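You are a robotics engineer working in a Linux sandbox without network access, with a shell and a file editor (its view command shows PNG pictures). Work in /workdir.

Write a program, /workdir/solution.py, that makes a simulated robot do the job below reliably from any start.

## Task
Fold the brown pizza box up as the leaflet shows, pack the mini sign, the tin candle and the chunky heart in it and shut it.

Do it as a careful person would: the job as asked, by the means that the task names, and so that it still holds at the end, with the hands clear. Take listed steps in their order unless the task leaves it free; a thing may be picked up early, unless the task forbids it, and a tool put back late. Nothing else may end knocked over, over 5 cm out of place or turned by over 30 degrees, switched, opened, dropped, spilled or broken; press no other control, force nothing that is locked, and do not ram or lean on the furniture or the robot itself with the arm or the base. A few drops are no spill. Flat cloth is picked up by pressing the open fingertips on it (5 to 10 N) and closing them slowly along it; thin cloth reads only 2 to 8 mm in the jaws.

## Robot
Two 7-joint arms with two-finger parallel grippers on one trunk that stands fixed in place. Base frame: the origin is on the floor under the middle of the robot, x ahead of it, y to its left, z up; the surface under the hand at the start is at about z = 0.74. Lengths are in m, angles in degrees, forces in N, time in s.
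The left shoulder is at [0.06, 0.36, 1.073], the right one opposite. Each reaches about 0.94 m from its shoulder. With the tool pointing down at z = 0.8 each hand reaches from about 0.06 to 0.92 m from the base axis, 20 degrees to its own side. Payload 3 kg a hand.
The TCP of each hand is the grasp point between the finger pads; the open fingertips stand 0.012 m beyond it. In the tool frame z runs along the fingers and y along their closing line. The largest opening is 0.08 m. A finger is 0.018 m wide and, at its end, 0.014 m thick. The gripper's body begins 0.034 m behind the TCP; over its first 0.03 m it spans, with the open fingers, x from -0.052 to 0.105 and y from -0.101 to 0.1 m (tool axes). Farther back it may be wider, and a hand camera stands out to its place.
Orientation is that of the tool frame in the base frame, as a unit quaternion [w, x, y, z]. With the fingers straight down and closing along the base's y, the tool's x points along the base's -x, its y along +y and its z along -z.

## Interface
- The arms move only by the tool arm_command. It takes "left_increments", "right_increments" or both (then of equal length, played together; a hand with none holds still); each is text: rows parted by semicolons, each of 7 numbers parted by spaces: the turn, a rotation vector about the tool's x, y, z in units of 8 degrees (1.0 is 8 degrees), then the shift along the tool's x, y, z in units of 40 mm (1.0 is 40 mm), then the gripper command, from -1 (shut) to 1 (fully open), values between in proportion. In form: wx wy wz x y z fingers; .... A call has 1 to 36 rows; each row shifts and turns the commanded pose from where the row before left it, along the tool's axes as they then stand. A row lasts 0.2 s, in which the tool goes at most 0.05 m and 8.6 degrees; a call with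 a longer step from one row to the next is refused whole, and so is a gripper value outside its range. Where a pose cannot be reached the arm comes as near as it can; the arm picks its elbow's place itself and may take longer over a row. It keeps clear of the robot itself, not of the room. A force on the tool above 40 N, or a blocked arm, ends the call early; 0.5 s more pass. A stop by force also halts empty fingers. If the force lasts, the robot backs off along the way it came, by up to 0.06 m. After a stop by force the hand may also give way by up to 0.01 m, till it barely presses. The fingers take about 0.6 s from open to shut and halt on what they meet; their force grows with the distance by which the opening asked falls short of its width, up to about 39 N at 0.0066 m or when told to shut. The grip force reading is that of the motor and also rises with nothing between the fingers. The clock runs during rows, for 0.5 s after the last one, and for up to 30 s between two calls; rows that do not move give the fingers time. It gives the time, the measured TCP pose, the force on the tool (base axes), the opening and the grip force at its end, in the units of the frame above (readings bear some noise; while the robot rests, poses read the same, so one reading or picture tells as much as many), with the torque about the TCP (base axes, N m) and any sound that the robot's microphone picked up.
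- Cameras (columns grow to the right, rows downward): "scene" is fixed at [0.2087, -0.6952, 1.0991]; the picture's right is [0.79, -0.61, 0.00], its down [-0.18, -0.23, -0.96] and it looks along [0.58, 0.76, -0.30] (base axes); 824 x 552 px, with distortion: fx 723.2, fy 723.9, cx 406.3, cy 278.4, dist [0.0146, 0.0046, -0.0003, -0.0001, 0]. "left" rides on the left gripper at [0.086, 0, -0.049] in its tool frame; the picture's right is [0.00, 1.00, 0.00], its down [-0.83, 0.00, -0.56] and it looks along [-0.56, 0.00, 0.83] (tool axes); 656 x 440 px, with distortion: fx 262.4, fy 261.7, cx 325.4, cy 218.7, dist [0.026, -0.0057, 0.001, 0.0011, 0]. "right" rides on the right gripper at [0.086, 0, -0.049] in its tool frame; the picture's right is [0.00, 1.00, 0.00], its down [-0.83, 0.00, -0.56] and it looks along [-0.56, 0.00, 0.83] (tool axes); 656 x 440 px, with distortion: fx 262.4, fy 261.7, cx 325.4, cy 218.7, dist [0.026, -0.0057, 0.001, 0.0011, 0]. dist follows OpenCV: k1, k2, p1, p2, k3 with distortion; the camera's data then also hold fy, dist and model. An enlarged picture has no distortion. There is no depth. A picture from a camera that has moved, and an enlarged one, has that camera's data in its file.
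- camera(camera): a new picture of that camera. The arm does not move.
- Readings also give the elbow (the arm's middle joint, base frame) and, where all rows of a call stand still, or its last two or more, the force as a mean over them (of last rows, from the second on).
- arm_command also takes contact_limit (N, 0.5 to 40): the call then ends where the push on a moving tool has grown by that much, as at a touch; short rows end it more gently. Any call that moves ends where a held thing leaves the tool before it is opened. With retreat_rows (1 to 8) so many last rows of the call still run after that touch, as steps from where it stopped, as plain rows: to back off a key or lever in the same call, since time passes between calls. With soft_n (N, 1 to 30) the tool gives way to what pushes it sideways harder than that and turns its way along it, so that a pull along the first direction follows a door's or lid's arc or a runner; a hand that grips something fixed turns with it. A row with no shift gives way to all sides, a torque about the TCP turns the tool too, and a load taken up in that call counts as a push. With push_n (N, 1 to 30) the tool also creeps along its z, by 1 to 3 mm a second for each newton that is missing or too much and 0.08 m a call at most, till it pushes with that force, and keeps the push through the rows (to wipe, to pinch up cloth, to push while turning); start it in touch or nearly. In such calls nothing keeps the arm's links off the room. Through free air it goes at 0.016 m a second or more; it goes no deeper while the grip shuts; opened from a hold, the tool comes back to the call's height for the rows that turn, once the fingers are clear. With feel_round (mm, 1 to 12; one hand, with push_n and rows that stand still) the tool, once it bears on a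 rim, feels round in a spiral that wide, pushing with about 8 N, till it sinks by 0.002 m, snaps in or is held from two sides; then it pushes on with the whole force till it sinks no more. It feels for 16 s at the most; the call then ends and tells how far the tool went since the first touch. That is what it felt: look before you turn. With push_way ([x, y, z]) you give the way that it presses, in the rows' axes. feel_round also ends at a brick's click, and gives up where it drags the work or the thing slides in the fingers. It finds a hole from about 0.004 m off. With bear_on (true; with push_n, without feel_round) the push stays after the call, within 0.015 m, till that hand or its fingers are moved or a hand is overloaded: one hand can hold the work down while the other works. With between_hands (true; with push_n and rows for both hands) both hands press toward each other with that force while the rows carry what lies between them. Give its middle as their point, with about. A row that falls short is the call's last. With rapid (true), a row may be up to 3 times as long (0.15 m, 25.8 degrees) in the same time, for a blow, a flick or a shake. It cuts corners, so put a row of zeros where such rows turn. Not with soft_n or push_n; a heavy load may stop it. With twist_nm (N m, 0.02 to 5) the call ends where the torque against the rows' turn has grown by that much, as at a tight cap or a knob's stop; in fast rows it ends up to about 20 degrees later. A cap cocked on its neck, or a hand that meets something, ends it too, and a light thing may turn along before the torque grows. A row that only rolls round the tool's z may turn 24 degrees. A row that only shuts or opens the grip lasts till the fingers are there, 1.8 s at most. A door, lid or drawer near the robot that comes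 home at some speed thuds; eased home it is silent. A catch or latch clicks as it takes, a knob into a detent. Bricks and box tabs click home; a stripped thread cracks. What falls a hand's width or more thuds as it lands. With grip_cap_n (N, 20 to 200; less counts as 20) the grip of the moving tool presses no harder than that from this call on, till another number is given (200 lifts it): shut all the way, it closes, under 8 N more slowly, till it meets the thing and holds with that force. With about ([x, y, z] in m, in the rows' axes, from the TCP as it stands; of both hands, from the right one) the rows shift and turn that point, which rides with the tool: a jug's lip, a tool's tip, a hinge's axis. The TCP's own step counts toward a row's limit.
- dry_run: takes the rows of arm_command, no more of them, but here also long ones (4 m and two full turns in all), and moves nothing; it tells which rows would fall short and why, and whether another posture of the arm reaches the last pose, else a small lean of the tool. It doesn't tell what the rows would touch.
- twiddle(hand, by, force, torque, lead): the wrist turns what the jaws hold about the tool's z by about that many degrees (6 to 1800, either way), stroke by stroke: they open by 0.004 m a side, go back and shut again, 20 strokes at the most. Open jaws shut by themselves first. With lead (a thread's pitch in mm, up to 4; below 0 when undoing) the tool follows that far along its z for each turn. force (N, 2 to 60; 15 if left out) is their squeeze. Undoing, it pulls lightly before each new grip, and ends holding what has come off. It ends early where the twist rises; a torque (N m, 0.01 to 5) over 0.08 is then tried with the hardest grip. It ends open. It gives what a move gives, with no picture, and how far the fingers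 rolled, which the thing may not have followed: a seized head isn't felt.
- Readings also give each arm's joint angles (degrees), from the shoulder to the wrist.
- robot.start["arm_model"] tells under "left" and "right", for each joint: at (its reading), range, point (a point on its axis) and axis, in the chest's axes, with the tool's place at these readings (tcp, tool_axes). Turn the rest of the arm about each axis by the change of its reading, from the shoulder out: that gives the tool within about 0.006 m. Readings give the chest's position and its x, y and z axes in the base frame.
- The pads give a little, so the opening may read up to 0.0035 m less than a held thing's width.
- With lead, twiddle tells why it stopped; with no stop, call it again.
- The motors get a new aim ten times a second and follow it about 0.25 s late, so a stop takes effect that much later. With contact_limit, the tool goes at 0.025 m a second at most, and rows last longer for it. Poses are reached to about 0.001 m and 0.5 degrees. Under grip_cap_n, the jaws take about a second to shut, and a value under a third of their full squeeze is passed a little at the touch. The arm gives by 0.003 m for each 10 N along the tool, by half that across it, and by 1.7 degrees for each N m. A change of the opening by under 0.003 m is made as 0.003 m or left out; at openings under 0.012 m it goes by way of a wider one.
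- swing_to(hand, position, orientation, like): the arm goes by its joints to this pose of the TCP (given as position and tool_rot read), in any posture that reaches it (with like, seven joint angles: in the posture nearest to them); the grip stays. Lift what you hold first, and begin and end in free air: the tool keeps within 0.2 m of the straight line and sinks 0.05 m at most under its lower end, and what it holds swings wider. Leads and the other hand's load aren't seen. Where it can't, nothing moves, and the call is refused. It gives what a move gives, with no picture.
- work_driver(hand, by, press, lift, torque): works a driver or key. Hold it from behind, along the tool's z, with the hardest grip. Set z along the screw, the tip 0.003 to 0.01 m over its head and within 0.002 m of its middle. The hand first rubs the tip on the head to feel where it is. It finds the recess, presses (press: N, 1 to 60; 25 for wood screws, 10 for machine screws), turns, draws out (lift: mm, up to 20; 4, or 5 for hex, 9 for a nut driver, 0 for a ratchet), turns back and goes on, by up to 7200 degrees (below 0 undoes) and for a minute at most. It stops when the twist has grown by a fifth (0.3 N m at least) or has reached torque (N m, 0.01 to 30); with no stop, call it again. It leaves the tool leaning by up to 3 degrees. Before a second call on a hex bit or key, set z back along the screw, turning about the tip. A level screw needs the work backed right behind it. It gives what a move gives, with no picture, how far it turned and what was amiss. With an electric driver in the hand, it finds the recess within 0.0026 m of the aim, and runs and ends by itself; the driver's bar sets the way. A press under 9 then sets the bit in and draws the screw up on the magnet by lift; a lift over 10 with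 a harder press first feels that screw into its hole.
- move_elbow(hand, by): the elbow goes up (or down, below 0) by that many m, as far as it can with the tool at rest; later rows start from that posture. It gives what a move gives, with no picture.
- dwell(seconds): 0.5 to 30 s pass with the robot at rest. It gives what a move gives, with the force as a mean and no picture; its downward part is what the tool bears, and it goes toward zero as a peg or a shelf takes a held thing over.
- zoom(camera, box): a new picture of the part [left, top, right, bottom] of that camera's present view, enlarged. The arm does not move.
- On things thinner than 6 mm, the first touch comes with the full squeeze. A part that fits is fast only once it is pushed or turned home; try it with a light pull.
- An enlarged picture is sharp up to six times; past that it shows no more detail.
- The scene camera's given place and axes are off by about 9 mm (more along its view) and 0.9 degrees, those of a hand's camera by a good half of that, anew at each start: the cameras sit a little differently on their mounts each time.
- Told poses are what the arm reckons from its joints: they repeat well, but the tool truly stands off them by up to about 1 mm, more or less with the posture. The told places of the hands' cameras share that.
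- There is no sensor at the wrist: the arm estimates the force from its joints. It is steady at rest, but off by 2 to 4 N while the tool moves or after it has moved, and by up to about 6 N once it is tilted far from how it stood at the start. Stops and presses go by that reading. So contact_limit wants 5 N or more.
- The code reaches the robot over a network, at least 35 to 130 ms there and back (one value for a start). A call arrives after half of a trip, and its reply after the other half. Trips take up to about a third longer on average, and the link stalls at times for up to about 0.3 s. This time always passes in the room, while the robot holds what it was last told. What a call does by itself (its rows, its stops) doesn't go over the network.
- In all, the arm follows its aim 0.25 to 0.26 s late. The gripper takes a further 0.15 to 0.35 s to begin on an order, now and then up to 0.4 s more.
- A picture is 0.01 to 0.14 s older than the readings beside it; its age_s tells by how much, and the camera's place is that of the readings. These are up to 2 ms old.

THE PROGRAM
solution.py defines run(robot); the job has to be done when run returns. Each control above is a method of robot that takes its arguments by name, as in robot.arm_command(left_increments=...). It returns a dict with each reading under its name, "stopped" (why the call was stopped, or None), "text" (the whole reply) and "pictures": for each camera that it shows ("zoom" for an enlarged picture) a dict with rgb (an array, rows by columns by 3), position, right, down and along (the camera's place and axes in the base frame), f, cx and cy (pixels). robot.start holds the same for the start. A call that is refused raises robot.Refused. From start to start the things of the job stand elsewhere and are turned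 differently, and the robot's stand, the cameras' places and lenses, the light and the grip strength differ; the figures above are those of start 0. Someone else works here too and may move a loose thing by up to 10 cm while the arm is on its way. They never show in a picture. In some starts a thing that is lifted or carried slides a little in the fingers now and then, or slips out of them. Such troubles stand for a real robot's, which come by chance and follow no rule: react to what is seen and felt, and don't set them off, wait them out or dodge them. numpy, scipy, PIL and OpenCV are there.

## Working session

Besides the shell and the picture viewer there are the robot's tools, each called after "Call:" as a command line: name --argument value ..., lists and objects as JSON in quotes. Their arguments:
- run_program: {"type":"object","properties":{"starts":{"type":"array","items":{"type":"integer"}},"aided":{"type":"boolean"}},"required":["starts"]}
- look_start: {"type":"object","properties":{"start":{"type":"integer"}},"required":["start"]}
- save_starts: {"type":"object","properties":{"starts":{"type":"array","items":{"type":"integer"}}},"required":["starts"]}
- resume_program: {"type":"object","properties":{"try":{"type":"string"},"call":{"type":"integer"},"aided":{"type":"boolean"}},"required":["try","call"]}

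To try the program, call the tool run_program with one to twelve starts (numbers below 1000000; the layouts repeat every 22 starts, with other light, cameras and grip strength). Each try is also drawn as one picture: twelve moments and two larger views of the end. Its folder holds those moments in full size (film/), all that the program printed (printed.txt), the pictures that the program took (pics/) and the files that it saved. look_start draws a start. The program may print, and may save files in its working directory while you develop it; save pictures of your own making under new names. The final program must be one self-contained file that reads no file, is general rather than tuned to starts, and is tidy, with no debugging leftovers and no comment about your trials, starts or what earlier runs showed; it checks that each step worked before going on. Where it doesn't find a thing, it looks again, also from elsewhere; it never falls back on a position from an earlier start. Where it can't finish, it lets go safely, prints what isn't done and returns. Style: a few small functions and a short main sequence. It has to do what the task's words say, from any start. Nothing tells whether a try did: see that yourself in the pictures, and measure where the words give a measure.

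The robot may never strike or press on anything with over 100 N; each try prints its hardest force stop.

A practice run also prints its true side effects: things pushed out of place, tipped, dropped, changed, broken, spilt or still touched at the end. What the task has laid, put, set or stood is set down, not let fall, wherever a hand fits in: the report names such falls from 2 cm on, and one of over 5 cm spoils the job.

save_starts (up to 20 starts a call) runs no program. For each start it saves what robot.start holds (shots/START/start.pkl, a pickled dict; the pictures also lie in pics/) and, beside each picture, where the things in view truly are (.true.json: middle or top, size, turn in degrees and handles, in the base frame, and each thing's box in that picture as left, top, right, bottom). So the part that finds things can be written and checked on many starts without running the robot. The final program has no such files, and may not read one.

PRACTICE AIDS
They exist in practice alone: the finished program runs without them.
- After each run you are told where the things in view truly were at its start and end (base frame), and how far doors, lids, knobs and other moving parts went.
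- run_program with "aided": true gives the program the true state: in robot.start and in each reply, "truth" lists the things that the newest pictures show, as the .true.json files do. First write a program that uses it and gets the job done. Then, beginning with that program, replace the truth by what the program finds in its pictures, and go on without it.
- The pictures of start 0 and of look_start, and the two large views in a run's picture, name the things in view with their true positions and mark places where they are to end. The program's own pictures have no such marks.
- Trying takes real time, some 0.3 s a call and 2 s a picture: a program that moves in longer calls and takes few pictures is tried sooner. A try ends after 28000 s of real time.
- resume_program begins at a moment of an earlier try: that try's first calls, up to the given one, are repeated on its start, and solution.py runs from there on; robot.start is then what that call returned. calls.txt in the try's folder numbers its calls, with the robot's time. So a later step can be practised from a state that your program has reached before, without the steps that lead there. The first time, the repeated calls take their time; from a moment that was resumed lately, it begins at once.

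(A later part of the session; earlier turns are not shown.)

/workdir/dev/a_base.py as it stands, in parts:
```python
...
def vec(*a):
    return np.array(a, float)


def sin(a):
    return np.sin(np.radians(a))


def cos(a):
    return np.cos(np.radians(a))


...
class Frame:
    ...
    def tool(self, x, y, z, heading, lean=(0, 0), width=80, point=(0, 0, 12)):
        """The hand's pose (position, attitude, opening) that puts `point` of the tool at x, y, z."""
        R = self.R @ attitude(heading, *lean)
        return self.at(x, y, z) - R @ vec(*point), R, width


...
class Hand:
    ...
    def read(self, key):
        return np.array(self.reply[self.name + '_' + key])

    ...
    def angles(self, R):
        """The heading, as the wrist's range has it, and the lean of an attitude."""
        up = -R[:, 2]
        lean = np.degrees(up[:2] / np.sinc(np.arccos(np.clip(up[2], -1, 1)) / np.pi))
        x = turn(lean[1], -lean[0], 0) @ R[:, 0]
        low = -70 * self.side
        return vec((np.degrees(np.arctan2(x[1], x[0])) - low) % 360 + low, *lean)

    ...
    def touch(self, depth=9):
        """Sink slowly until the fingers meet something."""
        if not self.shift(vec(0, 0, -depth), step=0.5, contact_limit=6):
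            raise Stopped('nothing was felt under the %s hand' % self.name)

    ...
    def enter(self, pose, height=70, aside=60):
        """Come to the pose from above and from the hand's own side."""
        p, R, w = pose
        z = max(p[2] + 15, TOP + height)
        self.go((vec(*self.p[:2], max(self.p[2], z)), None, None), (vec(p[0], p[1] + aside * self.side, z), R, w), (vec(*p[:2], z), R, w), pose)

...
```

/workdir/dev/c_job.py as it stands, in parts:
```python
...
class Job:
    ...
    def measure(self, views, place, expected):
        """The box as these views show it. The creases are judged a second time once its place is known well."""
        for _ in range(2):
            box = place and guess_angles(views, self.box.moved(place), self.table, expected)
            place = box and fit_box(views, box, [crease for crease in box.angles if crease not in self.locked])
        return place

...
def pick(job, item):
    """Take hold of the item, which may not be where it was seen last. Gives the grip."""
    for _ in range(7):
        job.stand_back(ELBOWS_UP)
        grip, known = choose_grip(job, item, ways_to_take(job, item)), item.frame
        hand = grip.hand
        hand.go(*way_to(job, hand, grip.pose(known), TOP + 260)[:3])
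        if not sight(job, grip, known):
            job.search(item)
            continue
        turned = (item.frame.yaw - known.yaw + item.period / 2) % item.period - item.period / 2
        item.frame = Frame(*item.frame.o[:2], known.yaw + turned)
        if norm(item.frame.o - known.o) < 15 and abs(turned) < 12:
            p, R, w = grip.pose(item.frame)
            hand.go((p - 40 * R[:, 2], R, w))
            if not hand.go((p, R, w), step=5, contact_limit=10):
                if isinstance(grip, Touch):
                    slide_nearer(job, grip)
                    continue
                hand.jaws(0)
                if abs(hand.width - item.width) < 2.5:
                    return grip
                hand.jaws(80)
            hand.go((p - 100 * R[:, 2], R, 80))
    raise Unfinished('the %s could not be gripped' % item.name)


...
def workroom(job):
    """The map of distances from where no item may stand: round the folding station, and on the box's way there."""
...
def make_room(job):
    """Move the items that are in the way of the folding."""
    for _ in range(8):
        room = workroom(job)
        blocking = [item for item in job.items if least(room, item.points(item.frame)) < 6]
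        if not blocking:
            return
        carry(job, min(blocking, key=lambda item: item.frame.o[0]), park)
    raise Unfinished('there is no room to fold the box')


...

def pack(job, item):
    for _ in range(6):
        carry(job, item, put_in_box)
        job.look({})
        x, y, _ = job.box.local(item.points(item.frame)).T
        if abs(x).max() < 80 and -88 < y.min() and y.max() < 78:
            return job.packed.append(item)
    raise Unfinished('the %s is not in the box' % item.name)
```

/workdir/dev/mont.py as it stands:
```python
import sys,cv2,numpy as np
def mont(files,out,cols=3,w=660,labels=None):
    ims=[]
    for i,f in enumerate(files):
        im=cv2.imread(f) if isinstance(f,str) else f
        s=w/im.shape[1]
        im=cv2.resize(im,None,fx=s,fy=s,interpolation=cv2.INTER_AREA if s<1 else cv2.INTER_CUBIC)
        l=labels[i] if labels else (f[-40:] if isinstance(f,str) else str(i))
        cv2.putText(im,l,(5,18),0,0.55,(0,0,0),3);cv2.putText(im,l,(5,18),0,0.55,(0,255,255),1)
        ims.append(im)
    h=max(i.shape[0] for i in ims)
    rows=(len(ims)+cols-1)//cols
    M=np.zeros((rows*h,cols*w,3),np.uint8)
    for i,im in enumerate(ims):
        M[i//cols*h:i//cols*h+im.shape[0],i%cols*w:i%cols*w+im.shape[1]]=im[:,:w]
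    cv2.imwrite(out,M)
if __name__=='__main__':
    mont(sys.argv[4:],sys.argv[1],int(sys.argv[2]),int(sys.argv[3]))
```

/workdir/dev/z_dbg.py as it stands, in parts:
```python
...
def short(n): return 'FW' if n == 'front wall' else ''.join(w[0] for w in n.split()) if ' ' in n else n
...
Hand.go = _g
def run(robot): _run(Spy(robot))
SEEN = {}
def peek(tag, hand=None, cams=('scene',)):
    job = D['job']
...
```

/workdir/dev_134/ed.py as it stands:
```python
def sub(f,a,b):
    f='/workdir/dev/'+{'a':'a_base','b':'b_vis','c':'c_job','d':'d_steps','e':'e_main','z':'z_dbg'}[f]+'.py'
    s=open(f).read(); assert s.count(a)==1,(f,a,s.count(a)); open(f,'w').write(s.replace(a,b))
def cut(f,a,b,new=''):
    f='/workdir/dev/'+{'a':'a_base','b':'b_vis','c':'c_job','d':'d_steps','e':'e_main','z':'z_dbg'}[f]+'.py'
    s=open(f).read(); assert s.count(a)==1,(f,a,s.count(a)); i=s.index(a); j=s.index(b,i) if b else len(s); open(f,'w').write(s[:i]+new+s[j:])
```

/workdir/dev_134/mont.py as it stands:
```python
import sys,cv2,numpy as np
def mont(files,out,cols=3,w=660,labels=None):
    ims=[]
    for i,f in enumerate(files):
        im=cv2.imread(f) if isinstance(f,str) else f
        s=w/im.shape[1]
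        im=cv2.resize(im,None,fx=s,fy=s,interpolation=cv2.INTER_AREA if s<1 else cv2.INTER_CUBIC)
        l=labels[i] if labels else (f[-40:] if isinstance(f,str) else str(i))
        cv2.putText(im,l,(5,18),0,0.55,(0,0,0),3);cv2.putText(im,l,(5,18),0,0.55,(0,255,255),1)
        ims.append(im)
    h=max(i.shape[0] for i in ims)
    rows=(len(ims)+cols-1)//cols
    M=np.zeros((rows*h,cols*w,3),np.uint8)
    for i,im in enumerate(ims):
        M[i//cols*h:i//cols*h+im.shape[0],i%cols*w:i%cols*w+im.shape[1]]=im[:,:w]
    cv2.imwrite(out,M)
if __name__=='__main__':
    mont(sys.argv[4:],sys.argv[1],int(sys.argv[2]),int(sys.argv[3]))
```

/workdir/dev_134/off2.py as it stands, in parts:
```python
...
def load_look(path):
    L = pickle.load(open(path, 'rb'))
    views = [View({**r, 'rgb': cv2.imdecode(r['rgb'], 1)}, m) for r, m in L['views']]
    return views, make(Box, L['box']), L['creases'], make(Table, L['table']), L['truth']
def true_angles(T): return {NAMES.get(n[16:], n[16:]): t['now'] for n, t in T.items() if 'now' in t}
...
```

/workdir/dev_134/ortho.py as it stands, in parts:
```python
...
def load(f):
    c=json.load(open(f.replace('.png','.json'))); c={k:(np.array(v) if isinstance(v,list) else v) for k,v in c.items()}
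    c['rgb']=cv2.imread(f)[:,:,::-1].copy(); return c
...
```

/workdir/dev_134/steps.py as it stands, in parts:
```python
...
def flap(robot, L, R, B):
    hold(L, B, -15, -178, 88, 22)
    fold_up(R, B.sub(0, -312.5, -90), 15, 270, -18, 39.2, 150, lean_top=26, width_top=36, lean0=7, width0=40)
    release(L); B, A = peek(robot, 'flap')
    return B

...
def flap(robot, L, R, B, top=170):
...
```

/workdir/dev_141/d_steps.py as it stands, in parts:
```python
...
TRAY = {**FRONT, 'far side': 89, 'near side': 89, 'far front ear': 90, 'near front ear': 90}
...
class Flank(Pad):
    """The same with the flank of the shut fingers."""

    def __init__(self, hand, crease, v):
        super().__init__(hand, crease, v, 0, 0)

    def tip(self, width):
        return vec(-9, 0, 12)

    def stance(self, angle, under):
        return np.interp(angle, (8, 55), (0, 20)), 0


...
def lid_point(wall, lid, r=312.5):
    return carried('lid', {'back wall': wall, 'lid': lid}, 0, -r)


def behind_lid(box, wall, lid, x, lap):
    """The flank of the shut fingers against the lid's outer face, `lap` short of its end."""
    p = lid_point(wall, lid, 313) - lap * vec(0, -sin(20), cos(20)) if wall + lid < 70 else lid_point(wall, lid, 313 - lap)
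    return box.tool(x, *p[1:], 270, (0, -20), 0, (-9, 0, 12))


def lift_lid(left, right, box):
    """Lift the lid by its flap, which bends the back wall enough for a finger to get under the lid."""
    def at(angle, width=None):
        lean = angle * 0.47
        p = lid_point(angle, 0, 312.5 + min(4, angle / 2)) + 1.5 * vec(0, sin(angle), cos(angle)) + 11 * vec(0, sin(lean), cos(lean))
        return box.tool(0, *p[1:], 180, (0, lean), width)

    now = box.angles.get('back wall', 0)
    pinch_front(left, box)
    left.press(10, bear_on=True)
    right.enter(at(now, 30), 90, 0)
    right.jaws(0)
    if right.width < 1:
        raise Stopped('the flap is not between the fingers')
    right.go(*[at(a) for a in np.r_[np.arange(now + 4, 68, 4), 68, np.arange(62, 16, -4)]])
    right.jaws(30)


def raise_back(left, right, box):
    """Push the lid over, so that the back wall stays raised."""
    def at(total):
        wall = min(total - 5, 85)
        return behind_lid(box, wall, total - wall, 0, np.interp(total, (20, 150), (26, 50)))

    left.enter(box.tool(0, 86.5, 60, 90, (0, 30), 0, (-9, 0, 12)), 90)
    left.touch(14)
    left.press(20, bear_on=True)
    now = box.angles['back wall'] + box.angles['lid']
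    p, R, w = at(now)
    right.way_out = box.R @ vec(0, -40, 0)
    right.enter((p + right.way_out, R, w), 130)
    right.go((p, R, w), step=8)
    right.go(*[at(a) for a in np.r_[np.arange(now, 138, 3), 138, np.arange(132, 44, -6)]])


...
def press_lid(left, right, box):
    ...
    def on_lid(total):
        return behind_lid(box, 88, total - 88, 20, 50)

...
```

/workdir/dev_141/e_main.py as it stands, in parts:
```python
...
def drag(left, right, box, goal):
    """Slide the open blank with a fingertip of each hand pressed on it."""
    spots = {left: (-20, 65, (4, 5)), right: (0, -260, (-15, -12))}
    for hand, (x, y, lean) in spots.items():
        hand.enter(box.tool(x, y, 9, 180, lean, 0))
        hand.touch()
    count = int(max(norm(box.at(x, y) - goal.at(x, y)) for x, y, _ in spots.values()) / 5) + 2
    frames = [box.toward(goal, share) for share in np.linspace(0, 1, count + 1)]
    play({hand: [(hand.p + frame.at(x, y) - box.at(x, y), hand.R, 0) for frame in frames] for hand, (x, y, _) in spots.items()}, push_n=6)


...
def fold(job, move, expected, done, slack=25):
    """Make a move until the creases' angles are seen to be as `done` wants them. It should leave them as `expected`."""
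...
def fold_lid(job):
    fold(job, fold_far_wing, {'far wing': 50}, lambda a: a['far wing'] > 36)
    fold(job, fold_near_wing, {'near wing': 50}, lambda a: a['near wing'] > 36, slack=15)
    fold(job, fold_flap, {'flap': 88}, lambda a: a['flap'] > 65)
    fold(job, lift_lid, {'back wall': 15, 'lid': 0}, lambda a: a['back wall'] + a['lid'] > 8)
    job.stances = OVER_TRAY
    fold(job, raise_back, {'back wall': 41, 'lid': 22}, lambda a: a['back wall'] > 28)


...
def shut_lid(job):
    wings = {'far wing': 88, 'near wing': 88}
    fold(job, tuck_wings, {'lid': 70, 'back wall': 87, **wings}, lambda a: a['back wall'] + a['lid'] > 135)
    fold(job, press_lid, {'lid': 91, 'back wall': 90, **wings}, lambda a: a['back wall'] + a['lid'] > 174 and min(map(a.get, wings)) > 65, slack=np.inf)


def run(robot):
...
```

```bash
cd /workdir; python3 - <<'E'
exec(open('/workdir/dev/ed.py').read())
sub('e', """        hand.enter(box.tool(x, y, 9, 180, lean, 0))
        hand.touch()""", """        hand.enter(box.tool(x, y, 9, 180, lean, 0))
        hand.touch(14)""")
cut('d', 'def behind_lid(', 'def lift_lid(', '')
cut('d', '''    """Push the lid over, so that the back wall stays raised."""''', '    left.enter(box.tool(0, 86.5, 60', '''    """Push the lid over with the flank of the shut fingers, so that the back wall stays raised."""
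    def at(total):
        lid = np.interp(total, (now, now + 15, 90, 138), (box.angles['lid'], 5, 5, 53))
        # The fingers reach only a little below the lid's end at first, which keeps the hand's body off the flap.
        lap = np.interp(total, (15, 58, 75, 150), (19, 14, 30, 50))
        p = lid_point(total - lid, lid) - lap * vec(0, -sin(28), cos(28)) if total < 62 else lid_point(total - lid, lid, 312.5 - lap)
        return box.tool(0, *p[1:], 270, (0, -28), 0, (-9, 0, 12))

''')
sub('d', "return behind_lid(box, 88, total - 88, 20, 50)", "return box.tool(20, *lid_point(88, total - 88, 263)[1:], 270, (0, -20), 0, (-9, 0, 12))")
sub('d', "return np.interp(angle, (8, 55), (0, 20)), 0", "return np.interp(angle, (8, 55), (0, 20)), 14")
sub('d', '"""The same with the flank of the shut fingers."""', '"""The same with the flanks of both fingers."""')
sub('e', "{'back wall': 41, 'lid': 22}", "{'back wall': 42, 'lid': 19}")
cut('e', "    wings = {'far wing': 88", "\n\ndef run(", """    wings = {'far wing': 88, 'near wing': 88}
    fold(job, tuck_wings, {'lid': 70, 'back wall': 87, **wings}, lambda a: a['back wall'] + a['lid'] > 135)
    tucked = {'flap': 94, **wings}
    fold(job, press_lid, {'lid': 91, 'back wall': 90, **tucked}, lambda a: a['back wall'] + a['lid'] > 174 and min(map(a.get, tucked)) > 65, slack=np.inf)
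""")
E
sed -n '/^def lid_point/,/^def slide_tray/p' dev/d_steps.py; cat dev/off2.py; cat dev/ed.py
```

```text
def lid_point(wall, lid, r=312.5):
    return carried('lid', {'back wall': wall, 'lid': lid}, 0, -r)


def lift_lid(left, right, box):
    """Lift the lid by its flap, which bends the back wall enough for a finger to get under the lid."""
    def at(angle, width=None):
        lean = angle * 0.47
        p = lid_point(angle, 0, 312.5 + min(4, angle / 2)) + 1.5 * vec(0, sin(angle), cos(angle)) + 11 * vec(0, sin(lean), cos(lean))
        return box.tool(0, *p[1:], 180, (0, lean), width)

    now = box.angles.get('back wall', 0)
    pinch_front(left, box)
    left.press(10, bear_on=True)
    right.enter(at(now, 30), 90, 0)
    right.jaws(0)
    if right.width < 1:
        raise Stopped('the flap is not between the fingers')
    right.go(*[at(a) for a in np.r_[np.arange(now + 4, 68, 4), 68, np.arange(62, 16, -4)]])
    right.jaws(30)


def raise_back(left, right, box):
    """Push the lid over with the flank of the shut fingers, so that the back wall stays raised."""
    def at(total):
        lid = np.interp(total, (now, now + 15, 90, 138), (box.angles['lid'], 5, 5, 53))
        # The fingers reach only a little below the lid's end at first, which keeps the hand's body off the flap.
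        lap = np.interp(total, (15, 58, 75, 150), (19, 14, 30, 50))
        p = lid_point(total - lid, lid) - lap * vec(0, -sin(28), cos(28)) if total < 62 else lid_point(total - lid, lid, 312.5 - lap)
        return box.tool(0, *p[1:], 270, (0, -28), 0, (-9, 0, 12))

    left.enter(box.tool(0, 86.5, 60, 90, (0, 30), 0, (-9, 0, 12)), 90)
    left.touch(14)
    left.press(20, bear_on=True)
    now = box.angles['back wall'] + box.angles['lid']
    p, R, w = at(now)
    right.way_out = box.R @ vec(0, -40, 0)
    right.enter((p + right.way_out, R, w), 130)
    right.go((p, R, w), step=8)
    right.go(*[at(a) for a in np.r_[np.arange(now, 138, 3), 138, np.arange(132, 44, -6)]])


def slide_tray(left, right, box, goal):
import sys, json, glob, pickle, time
for f in ('a_base', 'b_vis', 'c_job', 'd_steps', 'e_main', 'z_dbg'): exec(open(f'/workdir/dev/{f}.py').read())
sys.path.insert(0, '/workdir/dev')
from mont import mont
def make(cls, d):
    o = cls.__new__(cls); o.__dict__.update(d); return o
def pic(path):
    d = json.load(open(path + '.json')); d['rgb'] = cv2.imread(path + '.png')[..., ::-1].copy(); return d
def load_look(path):
    L = pickle.load(open(path, 'rb'))
    views = [View({**r, 'rgb': cv2.imdecode(r['rgb'], 1)}, m) for r, m in L['views']]
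    return views, make(Box, L['box']), L['creases'], make(Table, L['table']), L['truth']
def true_angles(T): return {NAMES.get(n[16:], n[16:]): t['now'] for n, t in T.items() if 'now' in t}
def draw(view, box, marks=True, mode='rgb'):
    im = np.clip(view.rgb[..., ::-1] * 130, 0, 255).astype(np.uint8).copy() if mode == 'rgb' else np.repeat(np.clip(getattr(view, mode) * 255, 0, 255).astype(np.uint8)[..., None], 3, 2)
    if box is not None:
        for face in box.faces():
            cv2.polylines(im, [np.round(view.pixel(box.panel(*face)) * 16).astype(np.int32)], True, (0, 255, 0), 1, cv2.LINE_AA, 4)
        if marks:
            for _, name, points, seen, across in edge_marks(view, box, 6):
                for p in seen: cv2.circle(im, tuple(np.round(p).astype(int)), 1, (0, 0, 255), -1)
    return im
def sub(f,a,b):
    f='/workdir/dev/'+{'a':'a_base','b':'b_vis','c':'c_job','d':'d_steps','e':'e_main','z':'z_dbg'}[f]+'.py'
    s=open(f).read(); assert s.count(a)==1,(f,a,s.count(a)); open(f,'w').write(s.replace(a,b))
def cut(f,a,b,new=''):
    f='/workdir/dev/'+{'a':'a_base','b':'b_vis','c':'c_job','d':'d_steps','e':'e_main','z':'z_dbg'}[f]+'.py'
    s=open(f).read(); assert s.count(a)==1,(f,a,s.count(a)); i=s.index(a); j=s.index(b,i) if b else len(s); open(f,'w').write(s[:i]+new+s[j:])
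```

```bash
cd /workdir; cat > /tmp/t.py <<'E'
exec(open('/workdir/dev/off2.py').read())
class J: measure = _measure
exp = {'lid': 91, 'back wall': 90, 'flap': 94, 'far wing': 88, 'near wing': 88}
for d in sorted(glob.glob('/workdir/runs/1[3-5]*_start*')):
    fs = sorted(glob.glob(d + '/look_*.pkl'), key=lambda f: int(re.findall(r'look_(\d+)', f)[0]))
    if not fs: continue
    L = pickle.load(open(fs[-1], 'rb'))
    if L['creases'].get('lid') != 91: continue
    views, box, creases, table, T = load_look(fs[-1])
    j = J(); j.box, j.table, j.locked = box, table, TRAY
    b = j.measure(views, box, exp); A = true_angles(T)
    print(d[14:], b and ' '.join('%s=%.0f(%.0f)' % (short(c), b.angles[c], A.get(c, np.nan)) for c in exp))
E
python3 /tmp/t.py
```

```text
130_start20 lid=89(84) bw=76(nan) flap=75(85) fw=82(101) nw=81(101)
132_start20 lid=88(92) bw=91(90) flap=50(94) fw=88(88) nw=88(88)
134_start1 lid=89(92) bw=89(nan) flap=94(94) fw=87(88) nw=89(88)
134_start11 lid=87(92) bw=90(nan) flap=94(94) fw=87(88) nw=88(88)
134_start12 lid=91(92) bw=88(nan) flap=94(94) fw=87(88) nw=81(88)
134_start15 lid=88(92) bw=90(nan) flap=94(94) fw=87(88) nw=89(88)
134_start4 lid=90(92) bw=88(nan) flap=94(94) fw=88(88) nw=88(88)
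135_start3 lid=87(92) bw=91(nan) flap=94(94) fw=87(88) nw=88(88)
136_start16 lid=90(92) bw=91(nan) flap=94(95) fw=88(88) nw=88(88)
136_start17 lid=89(92) bw=89(nan) flap=94(94) fw=87(88) nw=89(88)
136_start30 lid=97(92) bw=83(nan) flap=94(95) fw=88(88) nw=81(88)
136_start41 lid=90(92) bw=92(nan) flap=94(94) fw=88(88) nw=88(88)
136_start42 lid=87(92) bw=91(nan) flap=94(95) fw=87(88) nw=88(88)
139_start41 lid=91(92) bw=92(nan) flap=94(94) fw=88(88) nw=88(88)
141_start25 lid=88(92) bw=90(nan) flap=94(94) fw=87(88) nw=89(88)
141_start26 lid=89(92) bw=89(nan) flap=94(94) fw=88(88) nw=88(88)
141_start40 lid=88(92) bw=90(nan) flap=94(94) fw=87(88) nw=89(88)
141_start43 lid=89(92) bw=91(nan) flap=94(94) fw=88(88) nw=88(88)
154_start24 lid=90(92) bw=93(nan) flap=94(94) fw=88(88) nw=88(88)
154_start27 lid=89(90) bw=90(nan) flap=-9(-12) fw=87(88) nw=89(88)
154_start31 lid=91(92) bw=90(nan) flap=94(95) fw=88(88) nw=88(88)
154_start35 lid=87(92) bw=92(nan) flap=94(95) fw=88(88) nw=88(88)
154_start36 lid=89(90) bw=90(nan) flap=-9(-12) fw=88(88) nw=89(88)
154_start37 lid=90(92) bw=90(nan) flap=94(94) fw=88(88) nw=88(88)
```

```bash
cd /workdir; python3 - <<'E'
exec(open('/workdir/dev/ed.py').read())
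cut('e', "    tucked = {'flap': 94", "\n\ndef run(", """    fold(job, press_lid, {'lid': 91, 'back wall': 90, 'flap': 94, **wings},
         lambda a: a['back wall'] + a['lid'] > 174 and a['flap'] > 30 and min(map(a.get, wings)) > 65, slack=np.inf)
""")
sub('c', """def pack(job, item):
    for _ in range(6):""", """def pack(job, item):
    for _ in range(14):""")
sub('c', """    for _ in range(8):
        room = workroom(job)""", """    for _ in range(14):
        room = workroom(job)""")
sub('c', "    for _ in range(7):\n        job.stand_back", "    for _ in range(9):\n        job.stand_back")
E
sh dev/build dbg
```

```text
(no output)
```

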